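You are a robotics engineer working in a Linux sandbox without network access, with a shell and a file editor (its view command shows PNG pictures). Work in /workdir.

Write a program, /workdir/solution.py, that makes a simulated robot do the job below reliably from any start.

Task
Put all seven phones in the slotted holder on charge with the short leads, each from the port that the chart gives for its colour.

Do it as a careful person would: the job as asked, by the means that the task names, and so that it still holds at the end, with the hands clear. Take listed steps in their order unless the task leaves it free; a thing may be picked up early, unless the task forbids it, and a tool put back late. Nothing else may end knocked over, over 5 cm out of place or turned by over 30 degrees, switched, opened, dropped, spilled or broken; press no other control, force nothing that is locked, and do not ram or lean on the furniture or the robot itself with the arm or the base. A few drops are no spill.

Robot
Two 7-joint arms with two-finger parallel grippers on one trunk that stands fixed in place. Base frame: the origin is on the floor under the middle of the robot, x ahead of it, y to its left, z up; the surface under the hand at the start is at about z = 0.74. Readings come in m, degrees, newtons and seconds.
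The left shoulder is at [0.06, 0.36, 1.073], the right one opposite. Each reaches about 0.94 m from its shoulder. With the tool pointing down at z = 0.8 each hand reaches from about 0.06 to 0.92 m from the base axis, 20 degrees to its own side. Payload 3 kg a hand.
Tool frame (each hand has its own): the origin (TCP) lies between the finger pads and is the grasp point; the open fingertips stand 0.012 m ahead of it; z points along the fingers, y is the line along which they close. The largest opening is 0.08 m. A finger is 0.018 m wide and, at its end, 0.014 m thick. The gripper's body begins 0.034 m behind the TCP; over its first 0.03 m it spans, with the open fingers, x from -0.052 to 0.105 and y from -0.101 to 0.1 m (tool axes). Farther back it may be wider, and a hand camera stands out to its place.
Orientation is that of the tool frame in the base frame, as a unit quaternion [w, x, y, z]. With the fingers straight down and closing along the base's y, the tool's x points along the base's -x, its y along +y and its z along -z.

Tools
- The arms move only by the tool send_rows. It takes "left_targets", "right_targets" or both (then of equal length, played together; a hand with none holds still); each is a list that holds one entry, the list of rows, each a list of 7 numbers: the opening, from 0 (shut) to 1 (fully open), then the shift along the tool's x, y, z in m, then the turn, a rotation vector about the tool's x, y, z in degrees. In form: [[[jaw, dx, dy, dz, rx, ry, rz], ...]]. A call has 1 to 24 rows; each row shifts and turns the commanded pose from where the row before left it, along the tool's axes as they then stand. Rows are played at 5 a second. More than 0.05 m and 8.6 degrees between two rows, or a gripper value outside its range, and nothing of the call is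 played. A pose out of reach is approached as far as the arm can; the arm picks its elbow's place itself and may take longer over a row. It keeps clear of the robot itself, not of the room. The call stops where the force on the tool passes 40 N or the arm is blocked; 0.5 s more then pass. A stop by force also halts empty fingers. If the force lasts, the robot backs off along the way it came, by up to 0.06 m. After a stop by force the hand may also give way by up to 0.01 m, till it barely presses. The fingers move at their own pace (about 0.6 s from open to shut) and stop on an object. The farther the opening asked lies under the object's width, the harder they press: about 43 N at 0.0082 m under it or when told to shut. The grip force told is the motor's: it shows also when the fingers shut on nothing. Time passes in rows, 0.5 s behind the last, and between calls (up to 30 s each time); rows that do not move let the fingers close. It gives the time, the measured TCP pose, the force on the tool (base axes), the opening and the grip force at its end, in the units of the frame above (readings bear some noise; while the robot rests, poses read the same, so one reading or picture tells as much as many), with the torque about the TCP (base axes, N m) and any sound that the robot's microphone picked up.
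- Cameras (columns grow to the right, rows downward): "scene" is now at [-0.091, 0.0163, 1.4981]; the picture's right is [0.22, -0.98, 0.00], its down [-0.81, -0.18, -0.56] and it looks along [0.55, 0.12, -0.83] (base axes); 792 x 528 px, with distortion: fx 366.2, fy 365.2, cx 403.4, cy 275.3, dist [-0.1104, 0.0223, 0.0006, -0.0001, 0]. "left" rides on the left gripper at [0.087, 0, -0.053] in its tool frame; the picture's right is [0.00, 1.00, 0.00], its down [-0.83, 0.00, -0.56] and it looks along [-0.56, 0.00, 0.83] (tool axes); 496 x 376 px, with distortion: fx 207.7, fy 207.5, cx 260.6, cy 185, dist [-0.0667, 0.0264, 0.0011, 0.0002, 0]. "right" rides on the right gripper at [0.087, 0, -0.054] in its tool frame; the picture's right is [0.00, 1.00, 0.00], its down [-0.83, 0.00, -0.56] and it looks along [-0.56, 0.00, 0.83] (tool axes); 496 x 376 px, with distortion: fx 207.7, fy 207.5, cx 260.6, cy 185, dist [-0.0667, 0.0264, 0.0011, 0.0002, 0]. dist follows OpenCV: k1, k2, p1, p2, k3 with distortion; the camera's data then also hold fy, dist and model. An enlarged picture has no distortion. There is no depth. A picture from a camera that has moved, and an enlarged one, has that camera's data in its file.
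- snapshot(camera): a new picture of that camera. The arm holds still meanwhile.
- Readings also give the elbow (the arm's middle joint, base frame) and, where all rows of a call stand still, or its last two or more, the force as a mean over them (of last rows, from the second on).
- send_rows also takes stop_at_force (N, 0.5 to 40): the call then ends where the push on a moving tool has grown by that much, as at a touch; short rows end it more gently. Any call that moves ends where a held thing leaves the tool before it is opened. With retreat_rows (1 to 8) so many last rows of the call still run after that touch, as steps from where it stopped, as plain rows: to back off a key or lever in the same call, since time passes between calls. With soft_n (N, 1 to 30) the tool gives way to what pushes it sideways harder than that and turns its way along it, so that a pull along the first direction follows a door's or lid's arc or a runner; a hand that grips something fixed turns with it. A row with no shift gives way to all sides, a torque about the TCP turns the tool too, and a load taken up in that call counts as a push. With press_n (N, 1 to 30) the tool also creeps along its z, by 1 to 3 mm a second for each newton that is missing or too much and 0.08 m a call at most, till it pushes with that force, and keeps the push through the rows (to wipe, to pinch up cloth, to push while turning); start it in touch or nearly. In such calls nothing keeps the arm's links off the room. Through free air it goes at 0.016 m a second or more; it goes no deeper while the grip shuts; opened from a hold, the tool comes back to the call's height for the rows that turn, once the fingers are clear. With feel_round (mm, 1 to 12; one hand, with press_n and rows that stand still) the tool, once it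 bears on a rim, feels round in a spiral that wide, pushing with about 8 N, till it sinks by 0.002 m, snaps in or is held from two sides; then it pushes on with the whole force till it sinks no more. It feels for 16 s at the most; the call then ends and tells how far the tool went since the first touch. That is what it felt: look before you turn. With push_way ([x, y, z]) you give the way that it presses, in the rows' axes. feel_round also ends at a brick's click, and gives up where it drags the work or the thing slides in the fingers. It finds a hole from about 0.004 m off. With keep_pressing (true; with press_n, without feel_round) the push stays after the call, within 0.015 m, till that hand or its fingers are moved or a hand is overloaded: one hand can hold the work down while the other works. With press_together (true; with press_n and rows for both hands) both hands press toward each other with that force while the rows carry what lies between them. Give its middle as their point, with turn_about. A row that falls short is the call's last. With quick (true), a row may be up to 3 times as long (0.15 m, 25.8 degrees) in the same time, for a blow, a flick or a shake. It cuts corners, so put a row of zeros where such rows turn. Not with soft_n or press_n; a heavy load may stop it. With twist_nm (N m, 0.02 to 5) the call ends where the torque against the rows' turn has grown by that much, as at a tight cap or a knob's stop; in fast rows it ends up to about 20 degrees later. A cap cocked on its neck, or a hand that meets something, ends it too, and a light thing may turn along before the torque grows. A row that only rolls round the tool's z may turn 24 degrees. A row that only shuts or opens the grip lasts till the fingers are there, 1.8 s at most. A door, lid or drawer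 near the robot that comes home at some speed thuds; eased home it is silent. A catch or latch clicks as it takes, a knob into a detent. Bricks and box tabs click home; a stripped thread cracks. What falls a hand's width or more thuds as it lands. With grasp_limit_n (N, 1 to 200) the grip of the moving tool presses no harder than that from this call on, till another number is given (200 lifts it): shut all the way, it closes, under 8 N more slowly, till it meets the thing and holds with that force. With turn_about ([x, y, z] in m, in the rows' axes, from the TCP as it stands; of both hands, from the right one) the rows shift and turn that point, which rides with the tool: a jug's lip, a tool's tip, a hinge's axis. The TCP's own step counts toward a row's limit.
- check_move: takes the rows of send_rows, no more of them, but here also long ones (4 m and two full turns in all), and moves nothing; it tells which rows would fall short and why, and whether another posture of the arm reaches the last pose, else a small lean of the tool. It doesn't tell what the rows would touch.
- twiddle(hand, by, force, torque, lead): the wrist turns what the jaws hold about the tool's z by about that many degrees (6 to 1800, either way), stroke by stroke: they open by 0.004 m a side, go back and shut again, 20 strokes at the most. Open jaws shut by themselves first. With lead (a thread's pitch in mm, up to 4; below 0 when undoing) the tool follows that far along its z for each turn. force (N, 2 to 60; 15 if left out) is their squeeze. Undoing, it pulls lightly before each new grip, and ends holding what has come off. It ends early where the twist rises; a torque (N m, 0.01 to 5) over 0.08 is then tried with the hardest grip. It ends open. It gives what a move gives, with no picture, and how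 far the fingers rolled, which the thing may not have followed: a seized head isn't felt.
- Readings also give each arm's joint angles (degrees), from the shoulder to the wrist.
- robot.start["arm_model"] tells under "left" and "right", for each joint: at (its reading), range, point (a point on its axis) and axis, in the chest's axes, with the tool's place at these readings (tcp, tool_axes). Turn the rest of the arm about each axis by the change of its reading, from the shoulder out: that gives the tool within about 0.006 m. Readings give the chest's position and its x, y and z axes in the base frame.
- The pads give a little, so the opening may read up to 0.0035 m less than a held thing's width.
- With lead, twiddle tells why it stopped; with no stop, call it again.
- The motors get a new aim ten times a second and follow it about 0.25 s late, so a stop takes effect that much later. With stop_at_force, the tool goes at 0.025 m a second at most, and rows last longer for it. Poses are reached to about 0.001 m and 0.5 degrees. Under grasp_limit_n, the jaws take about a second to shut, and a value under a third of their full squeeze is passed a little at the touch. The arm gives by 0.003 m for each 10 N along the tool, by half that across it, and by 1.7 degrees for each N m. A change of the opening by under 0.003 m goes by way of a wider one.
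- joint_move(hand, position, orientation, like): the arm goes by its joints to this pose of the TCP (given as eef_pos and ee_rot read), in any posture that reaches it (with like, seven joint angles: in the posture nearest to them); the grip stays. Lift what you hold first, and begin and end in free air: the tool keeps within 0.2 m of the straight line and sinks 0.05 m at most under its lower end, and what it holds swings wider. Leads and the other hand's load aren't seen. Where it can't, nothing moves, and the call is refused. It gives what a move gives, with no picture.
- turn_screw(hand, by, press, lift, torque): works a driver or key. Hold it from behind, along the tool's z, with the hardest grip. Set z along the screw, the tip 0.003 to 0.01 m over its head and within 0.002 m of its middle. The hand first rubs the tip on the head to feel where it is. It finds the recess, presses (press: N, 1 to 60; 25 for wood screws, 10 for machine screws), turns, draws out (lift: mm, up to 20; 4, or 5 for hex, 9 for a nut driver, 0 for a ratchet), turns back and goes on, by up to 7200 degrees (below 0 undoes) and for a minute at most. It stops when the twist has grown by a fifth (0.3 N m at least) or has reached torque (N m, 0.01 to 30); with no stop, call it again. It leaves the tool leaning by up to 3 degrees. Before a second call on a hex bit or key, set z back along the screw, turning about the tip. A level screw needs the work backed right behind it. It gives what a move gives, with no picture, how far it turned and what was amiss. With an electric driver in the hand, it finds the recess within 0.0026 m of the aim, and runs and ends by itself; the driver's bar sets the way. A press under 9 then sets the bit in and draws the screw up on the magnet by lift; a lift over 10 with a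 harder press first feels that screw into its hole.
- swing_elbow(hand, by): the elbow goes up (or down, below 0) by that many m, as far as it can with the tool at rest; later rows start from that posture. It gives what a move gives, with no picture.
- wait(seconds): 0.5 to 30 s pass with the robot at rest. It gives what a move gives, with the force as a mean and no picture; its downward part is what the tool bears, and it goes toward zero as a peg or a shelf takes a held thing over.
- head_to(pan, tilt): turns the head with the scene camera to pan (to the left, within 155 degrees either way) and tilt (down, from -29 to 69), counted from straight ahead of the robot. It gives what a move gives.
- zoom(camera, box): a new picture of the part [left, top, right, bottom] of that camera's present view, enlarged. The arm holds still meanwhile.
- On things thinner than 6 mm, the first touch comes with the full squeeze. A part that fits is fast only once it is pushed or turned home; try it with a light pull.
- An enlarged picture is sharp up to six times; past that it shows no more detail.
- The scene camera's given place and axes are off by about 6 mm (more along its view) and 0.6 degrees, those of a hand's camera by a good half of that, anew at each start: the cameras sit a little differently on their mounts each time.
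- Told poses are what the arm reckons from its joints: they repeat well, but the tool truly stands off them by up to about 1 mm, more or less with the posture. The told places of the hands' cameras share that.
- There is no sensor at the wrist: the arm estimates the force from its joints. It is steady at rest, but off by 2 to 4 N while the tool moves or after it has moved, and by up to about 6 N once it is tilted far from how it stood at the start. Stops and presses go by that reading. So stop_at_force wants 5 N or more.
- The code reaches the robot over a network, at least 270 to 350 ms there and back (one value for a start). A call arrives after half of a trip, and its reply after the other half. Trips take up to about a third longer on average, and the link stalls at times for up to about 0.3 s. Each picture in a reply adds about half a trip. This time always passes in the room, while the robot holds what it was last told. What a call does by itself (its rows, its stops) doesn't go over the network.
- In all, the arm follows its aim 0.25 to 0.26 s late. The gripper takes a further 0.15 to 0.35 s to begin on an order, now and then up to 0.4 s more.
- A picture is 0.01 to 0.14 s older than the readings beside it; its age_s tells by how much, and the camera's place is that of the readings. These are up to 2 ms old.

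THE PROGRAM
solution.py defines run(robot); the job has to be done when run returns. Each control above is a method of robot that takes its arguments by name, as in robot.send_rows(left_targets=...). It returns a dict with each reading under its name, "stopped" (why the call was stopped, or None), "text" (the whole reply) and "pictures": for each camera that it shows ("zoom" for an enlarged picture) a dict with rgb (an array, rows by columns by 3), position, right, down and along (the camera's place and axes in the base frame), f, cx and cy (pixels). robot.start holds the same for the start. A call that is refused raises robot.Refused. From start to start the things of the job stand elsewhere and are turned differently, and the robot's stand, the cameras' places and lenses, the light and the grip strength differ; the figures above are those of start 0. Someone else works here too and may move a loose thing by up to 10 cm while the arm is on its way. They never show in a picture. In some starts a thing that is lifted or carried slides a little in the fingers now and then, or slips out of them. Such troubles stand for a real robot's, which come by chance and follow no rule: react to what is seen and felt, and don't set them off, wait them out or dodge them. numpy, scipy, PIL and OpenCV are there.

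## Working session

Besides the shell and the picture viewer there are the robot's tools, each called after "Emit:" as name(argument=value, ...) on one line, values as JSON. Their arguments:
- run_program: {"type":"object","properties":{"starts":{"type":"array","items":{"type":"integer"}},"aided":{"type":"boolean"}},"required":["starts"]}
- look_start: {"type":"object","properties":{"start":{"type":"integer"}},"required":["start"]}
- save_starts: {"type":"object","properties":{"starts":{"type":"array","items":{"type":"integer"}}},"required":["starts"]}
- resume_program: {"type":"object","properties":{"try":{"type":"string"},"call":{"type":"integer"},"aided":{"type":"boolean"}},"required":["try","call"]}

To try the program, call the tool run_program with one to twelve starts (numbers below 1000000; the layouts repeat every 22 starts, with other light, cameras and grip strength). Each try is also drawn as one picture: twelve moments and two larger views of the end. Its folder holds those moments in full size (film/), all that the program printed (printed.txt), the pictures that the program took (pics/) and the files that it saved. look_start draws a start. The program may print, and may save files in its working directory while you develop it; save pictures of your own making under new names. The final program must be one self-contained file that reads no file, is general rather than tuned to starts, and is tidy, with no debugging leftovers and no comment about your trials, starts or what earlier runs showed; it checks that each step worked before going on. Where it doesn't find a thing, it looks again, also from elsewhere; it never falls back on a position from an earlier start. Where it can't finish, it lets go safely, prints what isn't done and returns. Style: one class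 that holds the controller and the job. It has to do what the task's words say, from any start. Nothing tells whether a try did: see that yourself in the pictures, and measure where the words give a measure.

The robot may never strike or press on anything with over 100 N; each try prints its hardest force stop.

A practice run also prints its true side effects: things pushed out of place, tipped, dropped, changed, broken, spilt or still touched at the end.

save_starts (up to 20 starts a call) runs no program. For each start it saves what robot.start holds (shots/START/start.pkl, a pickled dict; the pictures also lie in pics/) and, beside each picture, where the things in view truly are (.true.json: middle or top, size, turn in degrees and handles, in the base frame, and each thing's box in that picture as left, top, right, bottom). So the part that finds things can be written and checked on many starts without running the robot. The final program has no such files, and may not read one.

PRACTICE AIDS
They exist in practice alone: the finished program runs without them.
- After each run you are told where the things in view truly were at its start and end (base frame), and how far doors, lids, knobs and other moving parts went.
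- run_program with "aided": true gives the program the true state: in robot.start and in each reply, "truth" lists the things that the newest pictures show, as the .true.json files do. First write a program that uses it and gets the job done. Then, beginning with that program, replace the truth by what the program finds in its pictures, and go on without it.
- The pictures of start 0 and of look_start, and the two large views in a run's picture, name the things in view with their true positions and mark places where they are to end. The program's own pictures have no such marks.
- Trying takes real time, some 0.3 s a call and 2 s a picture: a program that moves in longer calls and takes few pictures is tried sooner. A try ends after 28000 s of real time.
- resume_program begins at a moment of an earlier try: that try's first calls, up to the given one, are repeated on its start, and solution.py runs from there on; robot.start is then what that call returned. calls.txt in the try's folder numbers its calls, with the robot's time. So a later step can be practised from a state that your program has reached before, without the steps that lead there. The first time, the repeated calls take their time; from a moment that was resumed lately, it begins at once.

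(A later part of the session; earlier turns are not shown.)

```bash
cd /workdir; wc -l src/*.py; cat src/a_head.py src/b_plug.py
```

```text
  212 src/a_head.py
  342 src/b_plug.py
  283 src/c_robot.py
  214 src/d_station.py
  563 src/e_leads.py
    4 src/z_run.py
 1618 total
"""Puts the seven phones on charge, lead by lead.

The plugs lie flat but go in upright. So one hand lifts a lead by one end, the
other takes the plug that hangs below, and then they change roles. Both plugs
are then held by their flats from behind and are pushed home one after the other.
Lengths are in metres, angles in degrees, poses are 4 x 4 matrices.
A plug's frame lies at its shoulder: z to the tip, x across its width.
The station's frame lies at the middle port: x to the phones, y to port 1.
"""
import functools
import itertools

import cv2
import numpy as np
from scipy.optimize import least_squares, linear_sum_assignment
from scipy.spatial.transform import Rotation

X, Y, Z = np.eye(3)
HANDS = ("left", "right")
SIDE = {"left": 1, "right": -1}
OTHER = {"left": "right", "right": "left"}
DOWN = np.diag([-1.0, 1.0, -1.0])
FULL_OPENING = 0.08
FINGER_TIP = 0.012
FINGER_HALF = 0.009
FINGER_THICK = 0.014
LEAN = 49
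GRIP_FRONT = -0.0102
TABLE_HEIGHT = 0.74
POSTURES = np.array([[15, 10, 5, 130, 0, 50, 20], [40, 10, -12, 130, 12, 50, 20], [-10, 10, 22, 130, -12, 50, 20],
                     [65, 10, -30, 130, 25, 50, 20], [-45, 75, 77, 128, -132, 70, 97], [-20, 65, 70, 115, -115, 65, 85],
                     [115, -70, -105, 140, -135, 60, 90]])

MOST_TROUBLES = 30

COUNT = 7
PITCH = 0.038
SOCKET_ROW = np.array([0.066, 0.0, 0.0782])
MAT_LEVEL = -0.0616
STATION_BOXES = np.array([((-0.033, 0.021), (-0.141, 0.141), (-0.07, 0.0)),
                          ((-0.017, 0.007), (-0.162, 0.162), (-0.07, MAT_LEVEL + 0.006)),
                          ((0.02, 0.115), (-0.145, 0.145), (-0.07, -0.005)),
                          ((0.031, 0.103), (-0.124, 0.124), (-0.07, SOCKET_ROW[2]))])
PORT_HALF = (0.0062, 0.0025)
SOCKET_HALF = (0.0043, 0.0015)
SLOT_HALF = {"wide": PORT_HALF, "slim": SOCKET_HALF}
PLUGS = {
    "wide": {"width": 0.016, "thick": 0.008, "length": 0.022, "shell": (0.012, 0.0045, 0.009)},
    "slim": {"width": 0.012, "thick": 0.0065, "length": 0.020, "shell": (0.0084, 0.0026, 0.0065)},
}
OTHER_END = {"wide": "slim", "slim": "wide"}
RELIEF = 0.007
PLAN_HEIGHT = 0.003
CABLE_RADIUS = 0.002
COLOURS = {
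    "red": (190, 45, 40), "orange": (225, 120, 35), "yellow": (225, 195, 45),
    "green": (55, 145, 70), "purple": (110, 60, 170), "white": (225, 225, 220),
    "black": (40, 40, 42),
}


def pose(position=(0, 0, 0), axes=np.eye(3)):
    matrix = np.eye(4)
    matrix[:3, :3], matrix[:3, 3] = axes, position
    return matrix


def inverse(matrix):
    return pose(-matrix[:3, :3].T @ matrix[:3, 3], matrix[:3, :3].T)


def unit(vector):
    return np.asarray(vector, float) / np.linalg.norm(vector)


def turn(axis, degrees):
    return Rotation.from_rotvec(unit(axis) * np.radians(degrees)).as_matrix()


def axes_of(z, y):
    """Right-handed axes with the given z, and y as near to the given one as can be."""
    z = unit(z)
    y = unit(y - z * np.dot(y, z))
    return np.stack([np.cross(y, z), y, z], axis=1)


def shifted(matrix, shift):
    return pose(shift) @ matrix


def nudge(change):
    """The pose of a shift and a rotation vector (radians), given as six numbers."""
    return pose(change[:3], cv2.Rodrigues(np.asarray(change[3:], float))[0])


def carry(matrix, points):
    return np.asarray(points, float) @ matrix[:3, :3].T + matrix[:3, 3]


def rotation_between(a, b):
    return Rotation.from_matrix(a[:3, :3].T @ b[:3, :3]).as_rotvec()


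def gap(a, b):
    """Distance and angle between two poses."""
    return np.linalg.norm(a[:3, 3] - b[:3, 3]), np.degrees(np.linalg.norm(rotation_between(a, b)))


def between(a, b, share):
    axes = a[:3, :3] @ cv2.Rodrigues(rotation_between(a, b) * share)[0]
    return pose(a[:3, 3] + (b[:3, 3] - a[:3, 3]) * share, axes)


def steps_between(a, b, step, swing):
    distance, angle = gap(a, b)
    return max(1, int(np.ceil(max(distance / step, angle / swing))))


def routes(a, b):
    """Ways for a hand between two poses: straight, upright in between, and the long way round."""
    (ax, ay), (bx, by) = a[:2, 1], b[:2, 1]
    swing = np.degrees(np.arctan2(ax * by - ay * bx, ax * bx + ay * by))
    yield [b]
    for total in (swing, swing - np.copysign(360, swing)):
        yield [pose(between(a, b, share)[:3, 3], turn(Z, total * share) @ axes_of(-Z, a[:3, 1]))
               for share in (1 / 3, 2 / 3)] + [b]


def camera_pose(picture):
    return pose(picture["position"], axes_of(picture["along"], np.asarray(picture["down"])))


def project(view, points):
    local = carry(inverse(view["pose"]), points)
    return local[..., :2] / np.maximum(local[..., 2:], 1e-3) * view["f"] + view["centre"]


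def rays(view, pixels):
    flat = (np.asarray(pixels, float) - view["centre"]) / view["f"]
    return np.concatenate([flat, np.ones_like(flat[..., :1])], axis=-1) @ view["pose"][:3, :3].T


def sample(image, pixels, outside=None):
    """The image's values at a grid of pixel positions."""
    pixels = np.asarray(pixels, np.float32)
    border = cv2.BORDER_REPLICATE if outside is None else cv2.BORDER_CONSTANT
    return cv2.remap(image, pixels[..., 0], pixels[..., 1], cv2.INTER_LINEAR,
                     borderMode=border, borderValue=outside or 0)


def in_picture(view, pixels, margin=0):
    size = np.array(view["rgb"].shape[1::-1])
    return ((pixels >= margin) & (pixels <= size - 1 - margin)).all(axis=-1)


def disc(radius):
    size = 2 * int(round(radius)) + 1
    return cv2.getStructuringElement(cv2.MORPH_ELLIPSE, (size, size))


def box_corners(half_x, half_y, low, high):
    return np.array(list(itertools.product((-half_x, half_x), (-half_y, half_y), (low, high))))


def grid(plane, xs, ys):
    """Points of a plane: rows along its x, columns along its y."""
    xs, ys = np.meshgrid(xs, ys, indexing="ij")
    return carry(plane, np.stack([xs, ys, np.zeros_like(xs)], axis=-1))


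def span(half, step):
    count = int(round(half / step))
    return np.arange(-count, count + 1) * step


def peak(scores):
    """Row and column of the highest score, to a fraction of a cell."""
    row, column = np.unravel_index(scores.argmax(), scores.shape)

    def fraction(line, at):
        if not 0 < at < len(line) - 1:
            return at
        before, top, after = line[at - 1:at + 2]
        return at + 0.5 * (before - after) / min(before - 2 * top + after, -1e-9)
    return np.array([fraction(scores[:, column], row), fraction(scores[row], column)])


def slot_match(patch, half, step, rim):
    """How well a dark slot with a lighter rim fits at each cell of a rectified patch."""
    inside = [np.clip((size - abs(span(size + rim, step))) / (2 * step) + 0.5, 0, 1) for size in half]
    template = (1 - np.outer(*inside)).astype(np.float32)
    margins = [(size // 2, size // 2) for size in template.shape]
    return cv2.matchTemplate(np.pad(patch, margins, "edge"), template, cv2.TM_CCOEFF_NORMED)


def colour_costs(colours):
    """Unlikeness of RGB samples to each named colour, whatever the brightness."""
    def features(rgb):
        rgb = np.log(np.asarray(rgb, float) + 12)
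        level = rgb.mean(axis=-1, keepdims=True)
        return np.concatenate([rgb - level, 0.6 * level], axis=-1)
    seen, known = features(colours), features(list(COLOURS.values()))
    seen = seen - seen.mean(axis=0) + known.mean(axis=0)
    return np.linalg.norm(seen[:, None] - known[None], axis=2)


def name_colours(colours):
    """One name each for seven RGB samples, and the worst unlikeness."""
    costs = colour_costs(colours)
    rows, columns = linear_sum_assignment(costs)
    return [list(COLOURS)[column] for column in columns], costs[rows, columns].max()


def balanced(rgb):
    """A picture, smoothed and scaled so that its white things read 1 in all channels."""
    rgb = cv2.GaussianBlur(rgb.astype(np.float32), (0, 0), 0.6)
    least = rgb.min(axis=2)
    low, high = np.percentile(least, [98, 99.5])
    return rgb / np.maximum(np.median(rgb[(least >= low) & (least <= high)], axis=0), 1)


def whiteness(rgb):
    """About 1 on a lit plug or cable, about 0 on anything dark or coloured."""
    rgb = balanced(rgb)
    return np.clip(1.7 * rgb.min(axis=2) - 0.7 * rgb.max(axis=2), 0.04, 1.1)


def greyness(rgb):
    """About 1 on a plug or cable, lit or in shade, about 0 on the mat and on anything coloured."""
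    rgb = cv2.GaussianBlur(balanced(rgb), (0, 0), 0.6) + 0.01
    return np.clip((0.5 - abs(np.log(rgb[..., 0] / rgb[..., 2]))) / 0.35, 0.04, 1)


def tones(rgb):
    return np.log(cv2.GaussianBlur(rgb.astype(np.float32), (0, 0), 1) + 20)


def novelty(view, earlier):
    """About 1 on grey things that an earlier view from the same place does not show, about 0 elsewhere."""
    pixels = np.indices(view["rgb"].shape[1::-1]).T
    before = sample(earlier["rgb"], project(earlier, earlier["pose"][:3, 3] + rays(view, pixels)))
    change = tones(view["rgb"]) - tones(before)
    rgb = cv2.GaussianBlur(balanced(view["rgb"]), (0, 0), 1) + 0.03
    red, green, blue = np.log(rgb).transpose(2, 0, 1)
    cues = (np.linalg.norm(change - np.median(change, axis=(0, 1)), axis=2) / 0.15, rgb.mean(axis=2) / 0.12 - 1,
            (0.5 - abs(red - blue - 0.05)) / 0.3, (0.2 - abs(2 * green - red - blue)) / 0.12)
    return np.clip(cues, 0.04, 1).prod(axis=0)


@functools.cache
def plug_parts(kind):
    """Corner points of a plug's convex parts: body, strain relief, shell, start of the cable."""
    size, rounding = PLUGS[kind], 0.0012
    ball = np.array([unit(way) for way in itertools.product((-1, 0, 1), repeat=3) if any(way)])
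    core = box_corners(size["width"] / 2 - rounding, size["thick"] / 2 - rounding,
                       rounding - size["length"], -rounding)
    angles = np.radians(np.arange(0, 360, 30))
    ring = np.stack([np.cos(angles), np.sin(angles), 0 * angles], axis=1)
    rear, end = -Z * size["length"], -Z * (size["length"] + RELIEF)
    return ((core[:, None] + ball * rounding).reshape(-1, 3),
            np.vstack([ring * 0.003 + rear, ring * 0.0024 + end]),
            box_corners(size["shell"][0] / 2, size["shell"][1] / 2, 0, size["shell"][2]),
            np.vstack([ring * CABLE_RADIUS + end, ring * CABLE_RADIUS + end - Z * 0.01]))


def hull_of(view, points):
    """The points that make the outline of a convex thing in a view, and their pixels."""
    pixels = project(view, points)
    order = cv2.convexHull(pixels.astype(np.float32), returnPoints=False)[:, 0]
    return points[order], pixels[order]


def outward(pixels):
    sides = np.roll(pixels, -1, axis=0) - pixels
    lengths = np.maximum(np.hypot(*sides.T), 1e-9)
    return sides[:, ::-1] * [1, -1] / lengths[:, None], lengths


def plug_outline(view, plug, kind):
    """Points on the outline of a plug's white parts, with their outward ways in the picture."""
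    scale = view["f"] / np.linalg.norm(plug[:3, 3] - view["pose"][:3, 3])
    hulls = [hull_of(view, carry(plug, part)) for part in plug_parts(kind)]
    covers = hulls + [hull_of(view, cover) for cover in view.get("covers", [])]
    outline = []
    for index, (points, pixels) in enumerate(hulls[:3 if "shade" in view else 2]):
        normals, lengths = outward(pixels)
        ends = np.cumsum(lengths)
        places = np.arange(0, ends[-1], 0.0009 * scale)
        side = np.searchsorted(ends, places, "right")
        back = ((ends[side] - places) / lengths[side])[:, None]
        spots = points[side] * back + np.roll(points, -1, axis=0)[side] * (1 - back)
        seen = project(view, spots)
        free = in_picture(view, seen, 3)
        for _, cover in covers[:index] + covers[index + 1:]:
            free &= ((seen[:, None] - cover) * outward(cover)[0]).sum(axis=2).max(axis=1) > 0.0004 * scale
        outline.append((spots[free], normals[side][free]))
    return np.vstack([part[0] for part in outline]), np.vstack([part[1] for part in outline]), scale


def edge_drops(view, pixels, across):
    """How much the picture changes at these pixels as it does at a plug's edge, going out along a way.

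    A view's "white" map says where a plug may be. Its "shade" map, grey or in colour, shows edges before light things.
    """
    inner, outer = (np.sqrt(sample(view["white"], pixels + way)) for way in (-across, across))
    if "shade" not in view:
        return inner - outer
    change = sample(view["shade"], pixels + across) - sample(view["shade"], pixels - across)
    if view["shade"].ndim == 3:
        return 1.5 * inner * np.linalg.norm(change, axis=-1)
    return np.maximum(0.6 * (inner - outer), inner * outer * abs(change))


def outline_edges(view, plug, kind, reach):
    """For each outline point: how far out the nearest white-to-dark edge lies (m), and its strength."""
    points, normals, scale = plug_outline(view, plug, kind)
    if not len(points):
        return points, normals, np.zeros(0), np.zeros(0), scale
    step = max(0.00012, 0.5 / scale)
    offsets, across = span(reach, step), normals[:, None] * scale
    drops = edge_drops(view, project(view, points)[:, None] + across * offsets[:, None], across * 2 * step)
    drops = cv2.blur(drops, (3, 1))
    best = (drops * (1 - 0.6 * (offsets / (reach + step)) ** 2)).argmax(axis=1)
    return points, normals, offsets[best], np.clip(drops[np.arange(len(best)), best] / 0.3, 0, 1), scale


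def fit_plug(views, plug, kind, freedom, slack=0.0001):
    """Fits a plug's pose to its outline in the views; gives it and the share of the outline that is there.

    freedom says how far the guess may be off: along its own axes (m) and about them (degrees).
    slack says how far each view may be off by itself (m, at the plug).
    """
    def moved():
        return [dict(view, centre=view["centre"] + slip * view["f"] / gap(plug, view["pose"])[0])
                for view, slip in zip(views, change[6:].reshape(-1, 2))]

    centre = pose(-Z * PLUGS[kind]["length"] / 2)
    guess, change = plug @ centre, np.zeros(6 + 2 * len(views))
    stiffness = np.diag((0.002 / np.r_[freedom[:3], np.radians(freedom[3:]), [slack] * 2 * len(views)]) ** 2)
    for reach in (0.003, 0.002, 0.0015, 0.001, 0.0007, 0.0007):
        normal, pull = stiffness.copy(), -stiffness @ change
        for view, own in zip(moved(), np.eye(len(views))):
            points, ways, offsets, strengths, scale = outline_edges(view, plug, kind, reach)
            sight = points - view["pose"][:3, 3]
            depth = sight @ view["pose"][:3, 2]
            across = ways @ view["pose"][:3, :2].T
            across = across - np.outer((across * sight).sum(axis=1) / depth, view["pose"][:3, 2])
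            across = (across * (view["f"] / scale / depth)[:, None]) @ guess[:3, :3]
            levers = carry(inverse(guess), points) - change[:3]
            slopes = np.hstack([across, np.cross(levers, across), np.kron(own, ways)])
            weights = strengths ** 2 / (1 + (2 * offsets / reach) ** 2)
            normal += slopes.T @ (slopes * weights[:, None])
            pull += slopes.T @ (offsets * weights)
        change = change + np.linalg.solve(normal, pull)
        plug = guess @ nudge(change[:6]) @ inverse(centre)
    trust = np.exp(-(change[6:].reshape(-1, 2) ** 2).sum(axis=1) / 0.004 ** 2)
    fit_plug.last = ([outline_share(view, plug, kind) for view in moved()], change[6:] * 1000, moved()) if slack > 0.001 else 0  # DBG
    return plug, float(np.mean(trust * [outline_share(view, plug, kind) for view in moved()]))


def outline_share(view, plug, kind):
    """How well a plug shows in a view, 0 to 1: its sides, its two ends, and nothing white ahead of it."""
    points, ways, offsets, strengths, scale = outline_edges(view, plug, kind, 0.0015)
    if len(offsets) < 15:
        return 0.0
    size = PLUGS[kind]
    there = strengths * np.exp(-0.5 * (offsets / (0.0004 + 0.7 / scale)) ** 2)
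    along = carry(inverse(plug), points)[:, 2]
    weights = np.where((along > -0.001) | (along < 0.001 - size["length"]), 1.6, 1.0)
    ahead = carry(plug, [[[x, 0, size["shell"][2] + z] for x in (-0.002, 0, 0.002) for z in (0.004, 0.006)]])
    blocked = np.mean(sample(view["white"], project(view, ahead), 0) > 0.4)
    inside = project(view, points[along > -size["length"]]) - ways[along > -size["length"]] * 0.0011 * scale
    filled = np.mean(sample(view["white"], inside[None], 0) > 0.25) if len(inside) else 0
    return float(np.average(there, weights=weights) * (1 - 0.2 * blocked) * min(1, filled / 0.9))


def lying(kind, middle, heading, roll=0.0):
    """The pose of a plug that rests with its middle over this point of a level surface."""
    size = PLUGS[kind]
    axes = turn(Z, heading) @ axes_of(X, Z) @ turn(Z, roll)
    height = (abs(axes[2, 0]) * size["width"] + abs(axes[2, 1]) * size["thick"]) / 2
    return pose(middle + Z * height + axes[:, 2] * size["length"] / 2, axes)


def middle_of(plug, kind):
    return carry(plug, -Z * PLUGS[kind]["length"] / 2)


def plug_template(sight, plug, kind, step):
    """Weights that score how well a plug near the origin fits the x-y plane, seen along this line of sight."""
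    count = 2 * int(0.03 / step) + 1
    masks = []
    for part in plug_parts(kind):
        points = carry(plug, part)
        flat = points[:, :2] - np.outer(points[:, 2], sight[:2] / sight[2])
        corners = cv2.convexHull(np.round((flat[:, ::-1] / step + count // 2) * 16).astype(np.int32))
        masks.append(cv2.fillConvexPoly(np.zeros((count, count), np.uint8), corners, 1, shift=4))
    body, relief, shell, cable = masks
    inside = cv2.erode(body, disc(1)) + 1.5 * (relief | cable) * (1 - body) + 0.4 * shell * (1 - body)
    whole = body | relief | shell | cable
    ring = cv2.dilate(body | relief | shell, disc(0.0025 / step)) * (1 - whole)
    ring = ring * (1 + 1.5 * cv2.dilate(shell, disc(0.003 / step)))
    return (inside / inside.sum() - ring / ring.sum()).astype(np.float32)


def find_plugs(view, plane, xs, ys, kinds):
    """The plugs resting on a part of a level plane, as (share of outline seen, kind, pose)."""
    step = xs[1] - xs[0]
    pixels = project(view, grid(shifted(plane, Z * PLAN_HEIGHT), xs, ys))
    plan = np.clip((sample(view["white"], pixels, 0) - 0.28) / 0.2, 0, 1)
    sight = carry(inverse(plane), view["pose"][:3, 3]) - [xs.mean(), ys.mean(), 0]
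    guesses = []
    for kind in kinds:
        options = list(itertools.product(range(0, 360, 12), (0, 45, 90, 135)))
        templates = (plug_template(sight, lying(kind, -Z * PLAN_HEIGHT, *option), kind, step) for option in options)
        scores = np.array([cv2.filter2D(plan, -1, template, borderType=cv2.BORDER_CONSTANT) for template in templates])
        best = scores.max(axis=0)
        for row, column in np.argwhere((best == cv2.dilate(best, disc(0.004 / step))) & (best > 0.52)):
            near = scores[:, max(row - 2, 0):row + 3, max(column - 2, 0):column + 3].max(axis=(1, 2))
            for roll, choice in enumerate(near.reshape(-1, 4).argmax(axis=0)):
                if near[4 * choice + roll] > best[row, column] - 0.15:
                    middle = np.array([xs[row], ys[column], 0])
                    guesses.append((kind, plane @ lying(kind, middle, *options[4 * choice + roll])))
    fitted = []
    for kind, guess in guesses:
        plug, share = fit_plug([view], guess, kind, (0.004, 0.002, 0.004, 8, 10, 20))
        fitted.append((share, kind, plug))
    for _, kind, plug in distinct(found for found in fitted if 0.5 < found[0] < 0.85):
        plug, share = fit_plug([view], plug @ pose(-Z * PLUGS[kind]["length"], turn(Y, 180)), kind,
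                               (0.004, 0.002, 0.004, 8, 10, 20))
        fitted.append((share, kind, plug))
    return distinct(found for found in fitted if found[0] > 0.45)


def distinct(plugs, lead=0.2):
    """The sightings, best first, without those that lie on a better like one or on one better by the lead."""
    kept = []
    for found in sorted(plugs, key=lambda found: -found[0]):
        share, kind, plug = found[:3]
        rivals = [other for other in kept
                  if other[0] > share + lead or other[1] == kind and other[2][:3, 2] @ plug[:3, 2] > 0.5]
        if all(np.linalg.norm(middle_of(plug, kind) - middle_of(other[2], other[1])) > 0.013 for other in rivals):
            kept.append(found)
    return kept


def area_scores(view, plane, sides, plugs, kind):
    """For plugs at a plane's origin: how well they cover grey, with none round them, when shifted on the plane."""
    plan = sample(view["white"], project(view, grid(plane, sides, sides)), 0)
    for plug in plugs:
        yield cv2.filter2D(plan, -1, plug_template(Z, inverse(plane) @ plug, kind, sides[1] - sides[0]))


def edge_scores(view, plane, sides, plugs, kind):
    """For plugs at a plane's origin: how well their outlines lie on edges, when shifted on the plane."""
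    shifts = project(view, grid(plane, sides, sides)).reshape(-1, 2) - project(view, plane[:3, 3])
    for plug in plugs:
        points, normals, scale = plug_outline(view, plug, kind)
        pixels = project(view, np.vstack([points[::2], plane[:3, 3]]))[:, None] + shifts
        drops = edge_drops(view, pixels, np.vstack([normals[::2], [0, 0]])[:, None] * scale * 0.0006)
        yield np.clip(drops, -0.2, 0.3).mean(axis=0).reshape(len(sides), -1)


def search_plug(views, plugs, shifts, kind, scorer, freedom):
    """The best fit to a plug, from those of the poses and of a grid of shifts that score highest."""
    middle, cell = middle_of(plugs[0], kind), np.linalg.norm(shifts[0, 1] - shifts[0, 0])
    sides, scores = span(1.05 * np.linalg.norm(shifts[0, 0]), 0.001), 0
    for view in views:
        sight = view["pose"][:3, 3] - middle
        plane = pose(middle, axes_of(sight, Z))
        local = shifts @ plane[:3, :3]
        places = (local[..., 1::-1] / (1 - local[..., 2:] / np.linalg.norm(sight)) - sides[0]) / 0.001
        scores += np.array([sample(score, places) for score in scorer(view, plane, sides, plugs, kind)])
    shifts, scores, fits = shifts.reshape(-1, 3), scores.reshape(len(plugs), -1), []
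    for _ in range(6):
        option, place = np.unravel_index(scores.argmax(), scores.shape)
        slack = 0.0012 if len(views) > 1 else 0.0003
        fits.append(fit_plug(views, shifted(plugs[option], shifts[place]), kind, freedom, slack))
        scores[:, np.linalg.norm(shifts - shifts[place], axis=1) < 2.1 * cell] = -9
    return max(fits, key=lambda fit: fit[1])


def turned(plug, kind, turns):
    """A plug's pose, turned about its middle: about its z, then its x, then its y."""
    pivot = pose(-Z * PLUGS[kind]["length"] / 2)
    return [plug @ pivot @ pose(axes=turn(Z, yaw) @ turn(X, tip) @ turn(Y, lean)) @ inverse(pivot)
            for yaw, tip, lean in turns]


def find_hanging(views, point, kind):
    """The plug that hangs with its middle near a point: its pose and the share of its outline seen."""
    tilts = ((0, 0), (18, 0), (-18, 0), (0, 20), (0, -20), (0, 42), (0, -42))
    stages = ((area_scores, 0.046, 0.002, [(yaw, *tilt) for yaw in range(0, 180, 30) for tilt in tilts]),
              (edge_scores, 0.007, 0.001, itertools.product(range(0, 180, 18), (-11, 0, 11), (-11, 0, 11))))
    best = (pose(point - Z * PLUGS[kind]["length"] / 2, DOWN), 0.0)
    for scorer, reach, cell, turns in stages:
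        shifts = np.stack(np.meshgrid(*[span(reach, cell)] * 3), axis=-1).reshape(len(span(reach, cell)), -1, 3)
        found = search_plug(views, turned(best[0], kind, turns), shifts, kind, scorer, (0.006,) * 3 + (10, 10, 25))
        best = max(best, found, key=lambda fit: fit[1])
    return best


def find_held(view, guess, kind):
    """A plug that may have slid between the pads that hold its flats: its pose and the share seen."""
    shifts = grid(pose(axes=guess[:3, :3] @ turn(X, 90)), span(0.009, 0.001), span(0.009, 0.001))
    plugs = turned(guess, kind, [(0, 0, lean) for lean in range(-36, 37, 6)])
    return search_plug([view], plugs, shifts, kind, edge_scores, (0.008, 0.0001, 0.008, 1, 30, 1))


def rear_grip(lean=LEAN):
    """Tool pose in a plug's frame for a grip on its flats from behind, the hand leaning to its -x side."""
    axes = axes_of(turn(Y, lean) @ Z, -Y)
    corner = GRIP_FRONT - FINGER_HALF * np.sin(np.radians(lean))
    return pose(Z * corner - axes[:, 2] * FINGER_TIP, axes)


def fit_to_insert(plug):
    """Whether a plug that sits like this in the tool's frame can be pushed into a slot."""
    lean = np.degrees(np.arctan2(plug[0, 2], plug[2, 2]))
    corner = carry(inverse(plug), [FINGER_HALF, 0, FINGER_TIP])
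    return LEAN - 24 < lean < LEAN + 16 and corner[2] < -0.003


def hand_boxes(opening):
    """The hand as boxes in the tool frame: middles and half sizes."""
    boxes = [((-0.026, 0.026), (-0.101, 0.101), (-0.11, -0.034)),
             ((-0.052, 0.0), (-0.026, 0.026), (-0.11, -0.046)),
             ((0.07, 0.105), (-0.017, 0.017), (-0.085, -0.044)),
             ((0.03, 0.09), (-0.01, 0.01), (-0.13, -0.07)),
             ((-0.048, 0.048), (-0.048, 0.048), (-0.26, -0.11))]
    for side in (-1, 1):
        boxes += [((-FINGER_HALF, FINGER_HALF), (side * opening / 2, side * (opening / 2 + thick)), reach)
                  for thick, reach in ((FINGER_THICK, (-0.008, FINGER_TIP)), (0.026, (-0.034, -0.008)))]
    boxes = np.array(boxes)
    return boxes.mean(axis=2), abs(np.diff(boxes, axis=2)[..., 0]) / 2


@functools.cache
def hand_points(opening):
    """Points along the edges of the hand's boxes."""
    points = []
    for middle, half in zip(*hand_boxes(opening)):
        for axis in range(3):
            lines = [np.linspace(-size, size, int(size / 0.005) + 2 if index == axis else 2)
                     for index, size in enumerate(half)]
            points += [middle + point for point in itertools.product(*lines)]
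    return np.array(points)


def box_distance(points, middles, halves):
    """The least distance from the points to the boxes; below 0 inside one."""
    out = abs(points[:, None] - middles) - halves
    return (np.linalg.norm(np.maximum(out, 0), axis=2) + np.minimum(out.max(axis=2), 0)).min()
```

```bash
cd /workdir; cat src/c_robot.py src/d_station.py
```

```text
class Charging:
    """The controller and the job. A step that fails raises RuntimeError and is tried anew."""

    def __init__(self, robot):
        self.robot = robot
        self.state = robot.start
        self.aim = {hand: self.tool(hand) for hand in HANDS}
        self.opening = {hand: self.state[hand + "_width"] for hand in HANDS}
        self.lens = dict(robot.start["pictures"])
        self.mount = {hand: inverse(self.tool(hand)) @ camera_pose(self.lens[hand]) for hand in HANDS}
        self.correction = {camera: np.zeros(6) for camera in self.lens}
        chest = pose(self.state["chest position"], np.array(self.state["chest axes"]).T)
        self.arm = {hand: self.arm_model(robot.start["arm_model"][hand], chest) for hand in HANDS}
        self.station = None
        self.sockets = None
        self.targets = None
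        self.held = {}
        self.trail = {}
        self.seated = set()
        self.tried = []
        self.troubles = 0

    # Arm kinematics

    @staticmethod
    def arm_model(model, chest):
        axes = np.array(model["tool_axes"])
        return {
            "at": np.radians(model["at"]),
            "range": np.radians(model["range"]),
            "points": carry(chest, model["point"]),
            "axes": np.array([chest[:3, :3] @ unit(axis) for axis in model["axis"]]),
            "tool": chest @ pose(model["tcp"], axes_of(axes[2], axes[1])),
        }

    def forward(self, hand, joints):
        """Tool pose, joint places and Jacobian at these joint angles (radians)."""
        arm = self.arm[hand]
        spin, shift, points, axes = np.eye(3), np.zeros(3), [], []
        for point, axis, angle in zip(arm["points"], arm["axes"], joints - arm["at"]):
            points.append(spin @ point + shift)
            axes.append(spin @ axis)
            spin = spin @ cv2.Rodrigues(axis * angle)[0]
            shift = points[-1] - spin @ point
        tool = pose(shift, spin) @ arm["tool"]
        points, axes = np.array(points), np.array(axes)
        return tool, points, np.vstack([np.cross(axes, tool[:3, 3] - points).T, axes.T])

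    def solve(self, hand, goal, joints, rounds):
        """Joint angles near the given ones for a pose, the error left, and the joint places."""
        for _ in range(rounds):
            tool, points, jacobian = self.forward(hand, joints)
            error = np.r_[goal[:3, 3] - tool[:3, 3], tool[:3, :3] @ rotation_between(tool, goal)]
            if abs(error).max() < 1e-3:
                break
            change = jacobian.T @ np.linalg.solve(jacobian @ jacobian.T + 2e-4 * np.eye(6), error)
            joints = np.clip(joints + change * min(1, 0.3 / abs(change).max()), *self.arm[hand]["range"].T)
        return joints, abs(error).max(), points

    def strain(self, hand, joints, path):
        """How awkward a path is from these joint angles: 0 is easy, over 1 cannot be done."""
        low, high = self.arm[hand]["range"].T
        here, worst = self.forward(hand, joints)[0], 0.0
        for goal in path:
            count = steps_between(here, goal, 0.05, 10)
            for step in range(1, count + 1):
                before = joints
                joints, error, points = self.solve(hand, between(here, goal, step / count), joints, 8)
                if error > 0.004:
                    return 2.0
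                margin = np.degrees(np.minimum(joints - low, high - joints)) * [1, 1, 1, 2, 1, 1, 1]
                worst = max(worst, 1 - margin.min() / 45, (75 - np.degrees(joints[3])) / 45,
                            min(0.8, np.degrees(abs(joints - before).max()) / 50), (1.2 - points[3, 2]) / 0.25,
                            (0.33 - np.hypot(*points[3, :2])) / 0.16)
            here = goal
        return worst

    def postures(self, hand, path):
        """Joint angles to begin a path with, each with the strain on that path."""
        heading = np.degrees(np.arctan2(-SIDE[hand] * path[0][1, 0], -path[0][0, 0]))
        heading = (heading + 250) % 360 - 250
        for index, seed in enumerate(POSTURES):
            joints, error, _ = self.solve(hand, path[0], np.radians(seed + np.eye(7)[6] * heading), 40)
            if error < 0.002:
                yield max(self.strain(hand, joints, path), 0.3) + 0.008 * index, joints

    def posture_for(self, hand, path):
        """An easy one of those postures, else the least awkward one."""
        best = (2.0, None)
        for option in self.postures(hand, path):
            best = min(best, option, key=lambda option: option[0])
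            if best[0] < 0.35:
                break
        return best

    def stages(self, hand, goal, joints, play):
        """Poses with joint angles that lead to a goal and its posture, within some play of the straight way."""
        start, first = self.aim[hand], self.joints(hand)
        least = min(self.headroom(start), self.headroom(goal), 0.06) - 0.02
        for count in range(1, 9):
            stages = [(start, first)]
            for share in np.arange(1, count + 1) / count:
                place = between(start, goal, share)
                angles, error, _ = self.solve(hand, place, first + (joints - first) * share, 30)
                passed = [self.forward(hand, step)[0] for step in np.linspace(stages[-1][1], angles, 7)]
                if (error > 0.002 or gap(passed[3], between(stages[-1][0], place, 0.5))[0] > play
                        or min(map(self.headroom, passed)) < least):
                    break
                stages.append((place, angles))
            else:
                return stages[1:]
        return []

    # Motion

    def tool(self, hand):
        w, x, y, z = self.state[hand + "_ee_rot"]
        return pose(self.state[hand + "_eef_pos"], Rotation.from_quat([x, y, z, w]).as_matrix())

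    def joints(self, hand):
        return np.radians(self.state[hand + "_joint angles"])

    def width(self, hand):
        return self.state[hand + "_width"]

    def row(self, hand, a, b):
        shift = (inverse(a) @ b)[:3, 3]
        numbers = [min(1.0, self.opening[hand] / FULL_OPENING), *shift, *np.degrees(rotation_between(a, b))]
        return [float(number) for number in numbers]

    def send(self, rows, **options):
        """Plays rows; tells whether all were played in full."""
        try:
            self.state = self.robot.send_rows(**{hand + "_targets": [rows[hand]] for hand in rows}, **options)
        except self.robot.Refused as refusal:
            raise RuntimeError(f"a move was refused: {refusal}")
        return not self.state["stopped"] and "as far as the arm can" not in self.state["text"]

    def travel(self, paths, step=0.045, swing=8.0, **options):
        """Takes hands along their lists of poses, together; tells whether they got there."""
        tracks = {hand: [self.aim[hand]] for hand in paths}
        for stage in range(max(map(len, paths.values()))):
            legs = {hand: (tracks[hand][-1], path[min(stage, len(path) - 1)]) for hand, path in paths.items()}
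            count = max(steps_between(a, b, step, swing) for a, b in legs.values())
            for hand, (a, b) in legs.items():
                tracks[hand] += [between(a, b, (index + 1) / count) for index in range(count)]
        rows = {hand: [self.row(hand, a, b) for a, b in zip(track, track[1:])] for hand, track in tracks.items()}
        arrived = all(self.send({hand: rows[hand][first:first + 24] for hand in rows}, **options)
                      for first in range(0, max(map(len, rows.values())), 24))
        for hand, track in tracks.items():
            distance, angle = gap(track[-1], self.tool(hand))
            self.aim[hand] = track[-1] if arrived and distance < 0.002 and angle < 1.5 else self.tool(hand)
        return arrived

    def go(self, hand, *path, **options):
        self.go_both({hand: path}, **options)

    def go_both(self, paths, **options):
        if not self.travel(paths, **options):
            raise RuntimeError(f"a move ended early: {self.state['stopped'] or 'out of reach'}")

    def jump(self, hand, goal, *onward):
        """Takes a hand through free air to a pose, in a posture that suits the poses to follow."""
        options = [option for option in self.postures(hand, [goal, *onward]) if option[0] < 1]
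        for lifted in (False, True):
            if lifted and options:
                self.rise(hand)
            options.sort(key=lambda option: option[0] + 0.05 * abs(option[1][1])
                         + 0.03 * abs(option[1] - self.joints(hand)).max())
            if any(self.glide(hand, goal, joints) for _, joints in options):
                return
        raise RuntimeError(f"the {hand} arm finds no way")

    def glide(self, hand, goal, joints):
        """Takes a hand to a pose and a posture by its joints; tells whether there was a safe way."""
        play = 0.035 + 0.25 * gap(self.aim[hand], goal)[0] + 0.3 * max(0, self.headroom(goal) - 0.05)
        stages = self.stages(hand, goal, joints, min(play, 0.17))
        for stage in stages:
            self.move_joints(hand, *stage)
        return bool(stages)

    def rise(self, hand):
        """Takes a hand straight up and then to its resting place, in the plain posture."""
        log("  rise", hand)  # DBG
        self.travel({hand: [shifted(self.aim[hand], [0, 0.08 * SIDE[hand], max(0, 1.08 - self.aim[hand][2, 3])])]})
        self.move_joints(hand, self.resting(hand), self.posture_for(hand, [self.resting(hand)])[1])

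    def move_joints(self, hand, goal, joints):
        x, y, z, w = Rotation.from_matrix(goal[:3, :3]).as_quat()
        try:
            self.state = self.robot.joint_move(
                hand=hand, position=goal[:3, 3].tolist(), orientation=[float(v) for v in (w, x, y, z)],
                like=np.degrees(joints).tolist())
        except self.robot.Refused as refusal:
            log("  refused", hand, goal[:3, 3] * 1000, "%.2f" % self.strain(hand, self.joints(hand), [goal]))  # DBG
            if self.strain(hand, self.joints(hand), [goal]) >= 1:
                raise RuntimeError(f"a move was refused: {refusal}")
            self.go(hand, goal)
            return
        log("  like off", np.degrees(self.joints(hand) - joints).round()) if abs(self.joints(hand) - joints).max() > 0.1 else 0  # DBG
        self.aim[hand] = self.tool(hand) if self.state["stopped"] else goal
        if self.state["stopped"]:
            raise RuntimeError(f"a move ended early: {self.state['stopped']}")

    def bring(self, hand, goal, *onward):
        """Carries a load to a pose, by the way of turning and in the posture that suit the poses to follow.

        Gives the poses and joint angles that lead back.
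        """
        trail = [(self.aim[hand], self.joints(hand))]
        options = [(self.strain(hand, self.joints(hand), route + list(onward)) + 0.05 * index, route, [])
                   for index, route in enumerate(routes(self.aim[hand], goal))]
        if min(option[0] for option in options) > 0.65:
            for strain, posture in self.postures(hand, [goal, *onward]):
                stages = self.stages(hand, goal, posture, 0.03) if strain < 1 else []
                if stages:
                    options.append((strain + 0.02 * len(stages), [], stages))
        strain, route, stages = min(options, key=lambda option: option[0])
        log("  bring", hand, "%.2f" % strain, len(route) if route else "stages %d" % len(stages)) if strain > 0.6 or stages else 0  # DBG
        if route:
            self.go(hand, *route, step=0.035)
        for stage in stages:
            self.move_joints(hand, *stage)
        return (trail + stages[:-1])[::-1]

    def carry_both(self, paths):
        """Takes both hands along their lists of poses with a lead between them, each in a posture that suits."""
        for hand, path in paths.items():
            if self.strain(hand, self.joints(hand), path) > 0.9:
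                self.bring(hand, self.aim[hand], *path)
        self.go_both(paths, step=0.035)

    def grip(self, hand, opening):
        self.opening[hand] = opening
        self.send({hand: [self.row(hand, pose(), pose())]})

    def resting(self, hand):
        """The place where a hand waits, out of the head's view."""
        middle = 0 if self.station is None else round(self.station[1, 3], 1)
        return pose([0.45, middle + 0.45 * SIDE[hand], 1.08], DOWN)

    def rest(self, hand):
        if gap(self.resting(hand), self.tool(hand))[0] > 0.01:
            self.jump(hand, self.resting(hand))

    # Pictures

    def mounted(self, camera):
        """Where a camera is now, as the robot tells it."""
        return camera_pose(self.lens[camera]) if camera == "scene" else self.tool(camera) @ self.mount[camera]

    def look(self, camera, points, margin=0.0):
        """An enlarged picture that holds these points and a margin round them."""
        lens = self.lens[camera]
        size = np.array(lens["rgb"].shape[1::-1], float)
        local = carry(inverse(self.mounted(camera) @ nudge(self.correction[camera])), np.atleast_2d(points))
        depth = np.maximum(local[:, 2:], 0.02)
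        flat = np.clip(local[:, :2] / depth, -1.5, 1.5)
        radius = (flat ** 2).sum(axis=1, keepdims=True)
        k1, k2 = lens.get("dist", (0, 0))[:2]
        pixels = flat * (1 + k1 * radius + k2 * radius ** 2) * lens["f"] + [lens["cx"], lens["cy"]]
        low = (pixels - margin / depth * lens["f"]).min(axis=0)
        high = (pixels + margin / depth * lens["f"]).max(axis=0)
        half = size / 2 * np.clip(((high - low) / size).max(), 1 / 6, 1)
        middle = np.clip((low + high) / 2, half, size - half)
        box = [int(round(edge)) for edge in (*(middle - half), *(middle + half))]
        picture = self.robot.zoom(camera=camera, box=box)["pictures"]["zoom"]
        return self.corrected({"camera": camera, "told": camera_pose(picture), "rgb": picture["rgb"],
                               "f": picture["f"], "centre": np.array([picture["cx"], picture["cy"]])})

    def corrected(self, view, correction=None):
        correction = self.correction[view["camera"]] if correction is None else correction
        return dict(view, pose=view["told"] @ nudge(correction))

    def viewpoint(self, hand, target, axes, distance):
        """The tool pose that gives its camera these axes and puts the target straight ahead."""
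        return pose(target - axes[:, 2] * distance, axes) @ inverse(self.mount[hand])

    def turn_head(self, pan, tilt):
        self.state = self.robot.head_to(pan=float(pan), tilt=float(tilt))
        self.lens["scene"] = self.robot.snapshot(camera="scene")["pictures"]["scene"]

    # The station

    def at(self, x, y, z):
        return carry(self.station, [x, y, z])

    def ports(self):
        return carry(self.station, np.outer((COUNT // 2 - np.arange(COUNT)) * PITCH, Y))

    def clearance(self, tool, opening):
        """How far the hand at this pose keeps from the charger, the holder and the phones."""
        points = carry(inverse(self.station) @ tool, hand_points(round(opening, 3)))
        return box_distance(points, STATION_BOXES.mean(axis=2), np.diff(STATION_BOXES, axis=2)[..., 0] / 2)

    def headroom(self, tool):
        """How far a hand keeps from the table, and from the station with the leads that arch over it."""
        points = carry(tool, hand_points(0.036))
        if self.station is None:
            return points[:, 2].min() - TABLE_HEIGHT - 0.2
        arches = box_distance(carry(inverse(self.station), points), np.array([[0.09, 0, 0.07]]), [0.1, 0.13, 0.13])
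        return min(points[:, 2].min() - self.at(0, 0, MAT_LEVEL)[2], arches, self.clearance(tool, 0.036))

    def find_station(self):
        """Finds the row of ports with the row of sockets behind it, from the head."""
        for head, middle in ((None, 0.0), ((0, 50), 0.0), ((25, 50), 0.3), ((-25, 50), -0.3)):
            if head:
                self.turn_head(*head)
            plane = pose([0.65, middle, TABLE_HEIGHT - MAT_LEVEL])
            view = self.look("scene", grid(plane, [-0.2, 0.28], [-0.33, 0.33]).reshape(-1, 3))
            score, self.station = self.search_rows(view, plane)
            if score > 0.5:
                self.sockets = self.ports() + self.station[:3, :3] @ SOCKET_ROW
                return
        raise RuntimeError("the charger was not found")

    @staticmethod
    def search_rows(view, plane, step=0.001):
        """The best row of seven evenly spaced slots: its score and its frame."""
        grey = np.log(view["rgb"].mean(axis=2, dtype=np.float32) + 10)
        xs, ys = span(0.28, step), span(0.36, step)
        ports, sockets = (
            slot_match(sample(grey, project(view, grid(shifted(plane, Z * height), xs, ys))), half, step, 0.003)
            for height, half in ((0, PORT_HALF), (SOCKET_ROW[2], SOCKET_HALF)))
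        peaks = np.argwhere((ports == cv2.dilate(ports, np.ones((7, 7)))) & (ports > 0.5))
        ports, sockets = cv2.dilate(ports, np.ones((3, 3))), cv2.dilate(sockets, np.ones((9, 9)))
        length = (COUNT - 1) * PITCH / step
        best = (0.0, None)
        for right in peaks:
            offsets = peaks - right
            for offset in offsets[(abs(np.hypot(*offsets.T) / length - 1) < 0.06) & (offsets[:, 1] > 0.9 * length)]:
                cells = right + np.outer(np.linspace(0, 1, COUNT), offset)
                axes = axes_of(Z, np.r_[offset, 0])
                in_front = sample(ports, cells[None, :, ::-1], 0)
                behind = sample(sockets, (cells + axes[:2, 0] * SOCKET_ROW[0] / step)[None, :, ::-1], 0)
                score = 0.35 * (in_front.mean() + in_front.min()) + 0.3 * behind.mean()
                if score > best[0]:
                    best = (score, plane @ pose([*(cells.mean(axis=0) * step + [xs[0], ys[0]]), 0], axes))
        return best

    def slot_scores(self, view, slot, half, reach, step):
        """Match of one slot round its expected place."""
        rgb = view["rgb"].astype(np.float32)
        grey = rgb.mean(axis=2) if half == PORT_HALF else rgb.min(axis=2) + 0.3 * rgb.max(axis=2)
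        cells = span(reach + 0.008, step)
        patch = sample(grey, project(view, grid(pose(slot, self.station[:3, :3]), cells, cells)))
        edge = int(round(0.008 / step))
        return slot_match(patch, half, step, 0.001)[edge:-edge, edge:-edge]

    def sight_row(self, view, slots, half, reach, step=0.00025):
        """Pixel positions of a row's slots, by number; the row as a whole is found first."""
        scores = [self.slot_scores(view, slot, half, reach, step) for slot in slots]
        common = peak(cv2.GaussianBlur(sum(cv2.dilate(score, np.ones((9, 9))) for score in scores), (0, 0), 3))
        rows, columns = np.indices(scores[0].shape)
        far = np.hypot(rows - common[0], columns - common[1]) * step > 0.003
        sightings = {}
        for number, (slot, score) in enumerate(zip(slots, scores)):
            score = np.where(far, np.minimum(score, 0.3), score)
            shift = (peak(score) - len(score) // 2) * step
            pixel = project(view, slot + self.station[:3, :2] @ shift)
            if score.max() > 0.6 and in_picture(view, pixel, 10):
                sightings[number] = pixel
        return sightings

    def calibrate(self):
        """Measures the slots and the cameras' true mounts together, from several views and a touch."""
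        views, heights = [self.look("scene", np.vstack([self.ports(), self.sockets]), 0.03)], []
        for hand in HANDS:
            stands = []
            for side, back, yaw in ((0, 42, 0), (-25, 25, -45), (20, 36, 30)):
                axes = (self.station[:3, :3] @ turn(X, side * SIDE[hand]) @ turn(Y, -back)
                        @ turn(Z, yaw * SIDE[hand]) @ axes_of(-Z, X))
                stands.append(self.viewpoint(hand, self.at(*SOCKET_ROW / 2), axes, 0.23))
            self.opening[hand] = FULL_OPENING
            self.jump(hand, *stands)
            for stand in stands:
                self.go(hand, stand)
                if len(views) == 1:
                    self.refind_station(hand)
                views.append(self.look(hand, np.vstack([self.ports(), self.sockets]), 0.025))
            if self.adjust(views, 0.012, heights) > 1.0:
                raise RuntimeError("the ports and sockets could not be measured")
            heights.append(self.feel_height(hand))
            self.rest(hand)
        if self.adjust(views, 0.006, heights) > 1.0:
            raise RuntimeError("the ports and sockets could not be measured")
        return [self.corrected(view) for view in views]

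    def refind_station(self, hand):
        """Finds the rows anew from close by, and moves the head camera's reckoning along."""
        score, station = self.search_rows(self.look(hand, np.vstack([self.ports(), self.sockets]), 0.05), self.station)
        if score < 0.5:
            raise RuntimeError("the charger is not where the head saw it")
        self.correction["scene"][:3] += self.mounted("scene")[:3, :3].T @ (station - self.station)[:3, 3]
        self.station = station
        self.sockets = self.ports() + station[:3, :3] @ SOCKET_ROW

    def feel_height(self, hand):
        """The height of the charger's top, felt with the edge of the fingertips in front of the ports."""
        edge = pose([FINGER_HALF, 0, FINGER_TIP])
        touch = self.station @ pose([-0.016, PITCH / 2 * SIDE[hand], 0], turn(Y, -25) @ DOWN) @ inverse(edge)
        self.opening[hand] = 0.004
        self.go(hand, shifted(touch, self.station[:3, :3] @ [-0.04, 0, 0.1]), shifted(touch, Z * 0.014))
        self.travel({hand: [shifted(touch, Z * -0.014)]}, step=0.0015, stop_at_force=6)
        felt = self.state["stopped"]
        height = (self.tool(hand) @ edge)[2, 3]
        self.go(hand, shifted(touch, Z * 0.03), shifted(touch, self.station[:3, :3] @ [-0.08, 0, 0.16]))
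        if not felt or abs(height - self.station[2, 3]) > 0.012:
            raise RuntimeError("the charger's top was not felt where it was seen")
        return height

    def adjust(self, views, reach, heights):
        """Fits the station and the mounts to the slots seen; gives the usual error in pixels."""
        sightings = []
        for index, view in enumerate(map(self.corrected, views)):
            for first, slots, half in ((0, self.ports(), PORT_HALF), (COUNT, self.sockets, SOCKET_HALF)):
                found = self.sight_row(view, slots, half, reach)
                sightings += [(index, first + number, pixel) for number, pixel in found.items()]
        if len(sightings) < 4 * len(views):
            return np.inf
        shots, numbers, pixels = (np.array(column) for column in zip(*sightings))
        cameras, station = list(self.correction), self.station
        ports = carry(inverse(station), self.ports())
        play = np.array([[0.006, 0.006, 0.015, 0.01, 0.01, 0.01] if camera == "scene"
                         else np.repeat([0.0035, 0.006], 3) for camera in cameras])

        def unpack(values):
            place, sockets, corrections, wobbles = np.split(values, np.cumsum([4, 3 * COUNT, play.size]))
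            return (station @ nudge([*place[:3], 0, 0, place[3]]), sockets.reshape(-1, 3),
                    corrections.reshape(-1, 6), wobbles.reshape(-1, 6))

        def residuals(values):
            place, offsets, corrections, wobbles = unpack(values)
            points = carry(place, np.vstack([ports, ports + SOCKET_ROW + offsets]))
            seen = np.array([project(self.corrected(view, corrections[cameras.index(view["camera"])] + wobble), points)
                             for view, wobble in zip(views, wobbles)])
            parts = ((seen[shots, numbers] - pixels) / 0.4, offsets / 0.001, (place[2, 3] - np.array(heights)) / 0.0005,
                     corrections / play, wobbles / np.repeat([0.0006, 0.002], 3))
            return np.concatenate([part.ravel() for part in parts])

        guess = np.r_[np.zeros(4 + 3 * COUNT), *self.correction.values(), np.zeros(6 * len(views))]
        fit = least_squares(residuals, guess, loss="soft_l1", f_scale=2, x_scale=0.001)
        self.station, offsets, corrections, _ = unpack(fit.x)
        self.sockets = carry(self.station, ports + SOCKET_ROW + offsets)
        self.correction = dict(zip(cameras, corrections))
        return 0.4 * np.median(abs(fit.fun[:2 * len(sightings)]))

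    def phone_colours(self, views):
        """The phones' colours from left to right, read on their top ends beside the sockets."""
        along = np.r_[np.linspace(-0.022, -0.009, 6), np.linspace(0.009, 0.022, 6)]
        colours = []
        for socket in self.sockets:
            points = grid(pose(socket, self.station[:3, :3]), along, span(0.002, 0.001))
            samples = [sample(view["rgb"], project(view, points)) for view in views]
            colours.append(np.median(np.reshape(samples, (-1, 3)), axis=0))
        names, worst = name_colours(colours)
        if worst > 0.7:
            raise RuntimeError("the phones' colours could not be told")
        return names

    def read_chart(self):
        """The colours of the chart's cards, from port 1 to port 7."""
        for width in (0.3, 0.45):
            view = self.look("scene", [self.at(x, y, z) for x in (0.1, 0.3) for y in (-width, width)
                                       for z in (-0.02, 0.24)])
            worst, names = self.read_cards(view)
            if worst < 0.6:
                return names
        raise RuntimeError("the chart could not be read")

    def read_cards(self, view):
        rgb = cv2.GaussianBlur(view["rgb"], (0, 0), 1).astype(np.float32)
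        shown = np.ones(rgb.shape[:2], np.uint8)
        for socket in self.sockets:
            outline = carry(pose(socket, self.station[:3, :3]), box_corners(0.038, 0.009, -0.14, 0.002))
            cv2.fillConvexPoly(shown, cv2.convexHull(project(view, outline).astype(np.int32)), 0)
        scale = view["f"] / np.linalg.norm(self.at(0.2, 0, 0.1) - view["pose"][:3, 3])
        vivid = (rgb.max(axis=2) > 1.9 * rgb.min(axis=2) + 5).astype(np.uint8) & shown
        vivid = cv2.morphologyEx(vivid, cv2.MORPH_OPEN, disc(0.009 * scale))
        _, _, stats, centres = cv2.connectedComponentsWithStats(vivid)
        areas = stats[:, cv2.CC_STAT_AREA] / scale ** 2
        centres = centres[(areas > 0.0008) & (areas < 0.008)]
        cells = np.stack(np.meshgrid(span(0.3, 0.05), span(0.3, 0.05)), axis=-1).reshape(-1, 2)
        best = (np.inf, None)
        for left, right in itertools.combinations(sorted(centres, key=lambda centre: centre[0]), 2):
            for first, last in itertools.combinations(range(COUNT), 2):
                pitch = (right - left) / (last - first)
                if last - first < 3 or not 0.03 < pitch[0] / scale < 0.09 or abs(pitch[1]) > 0.6 * pitch[0]:
                    continue
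                pixels = (left + np.outer(np.arange(COUNT) - first, pitch))[:, None] + cells * pitch[0]
                weights = sample(shown.astype(np.float32), pixels, 0)[..., None]
                if weights.mean(axis=1).min() > 0.3:
                    names, worst = name_colours((sample(rgb, pixels) * weights).sum(axis=1) / weights.sum(axis=1))
                    best = min(best, (worst, names), key=lambda found: found[0])
        return best
```

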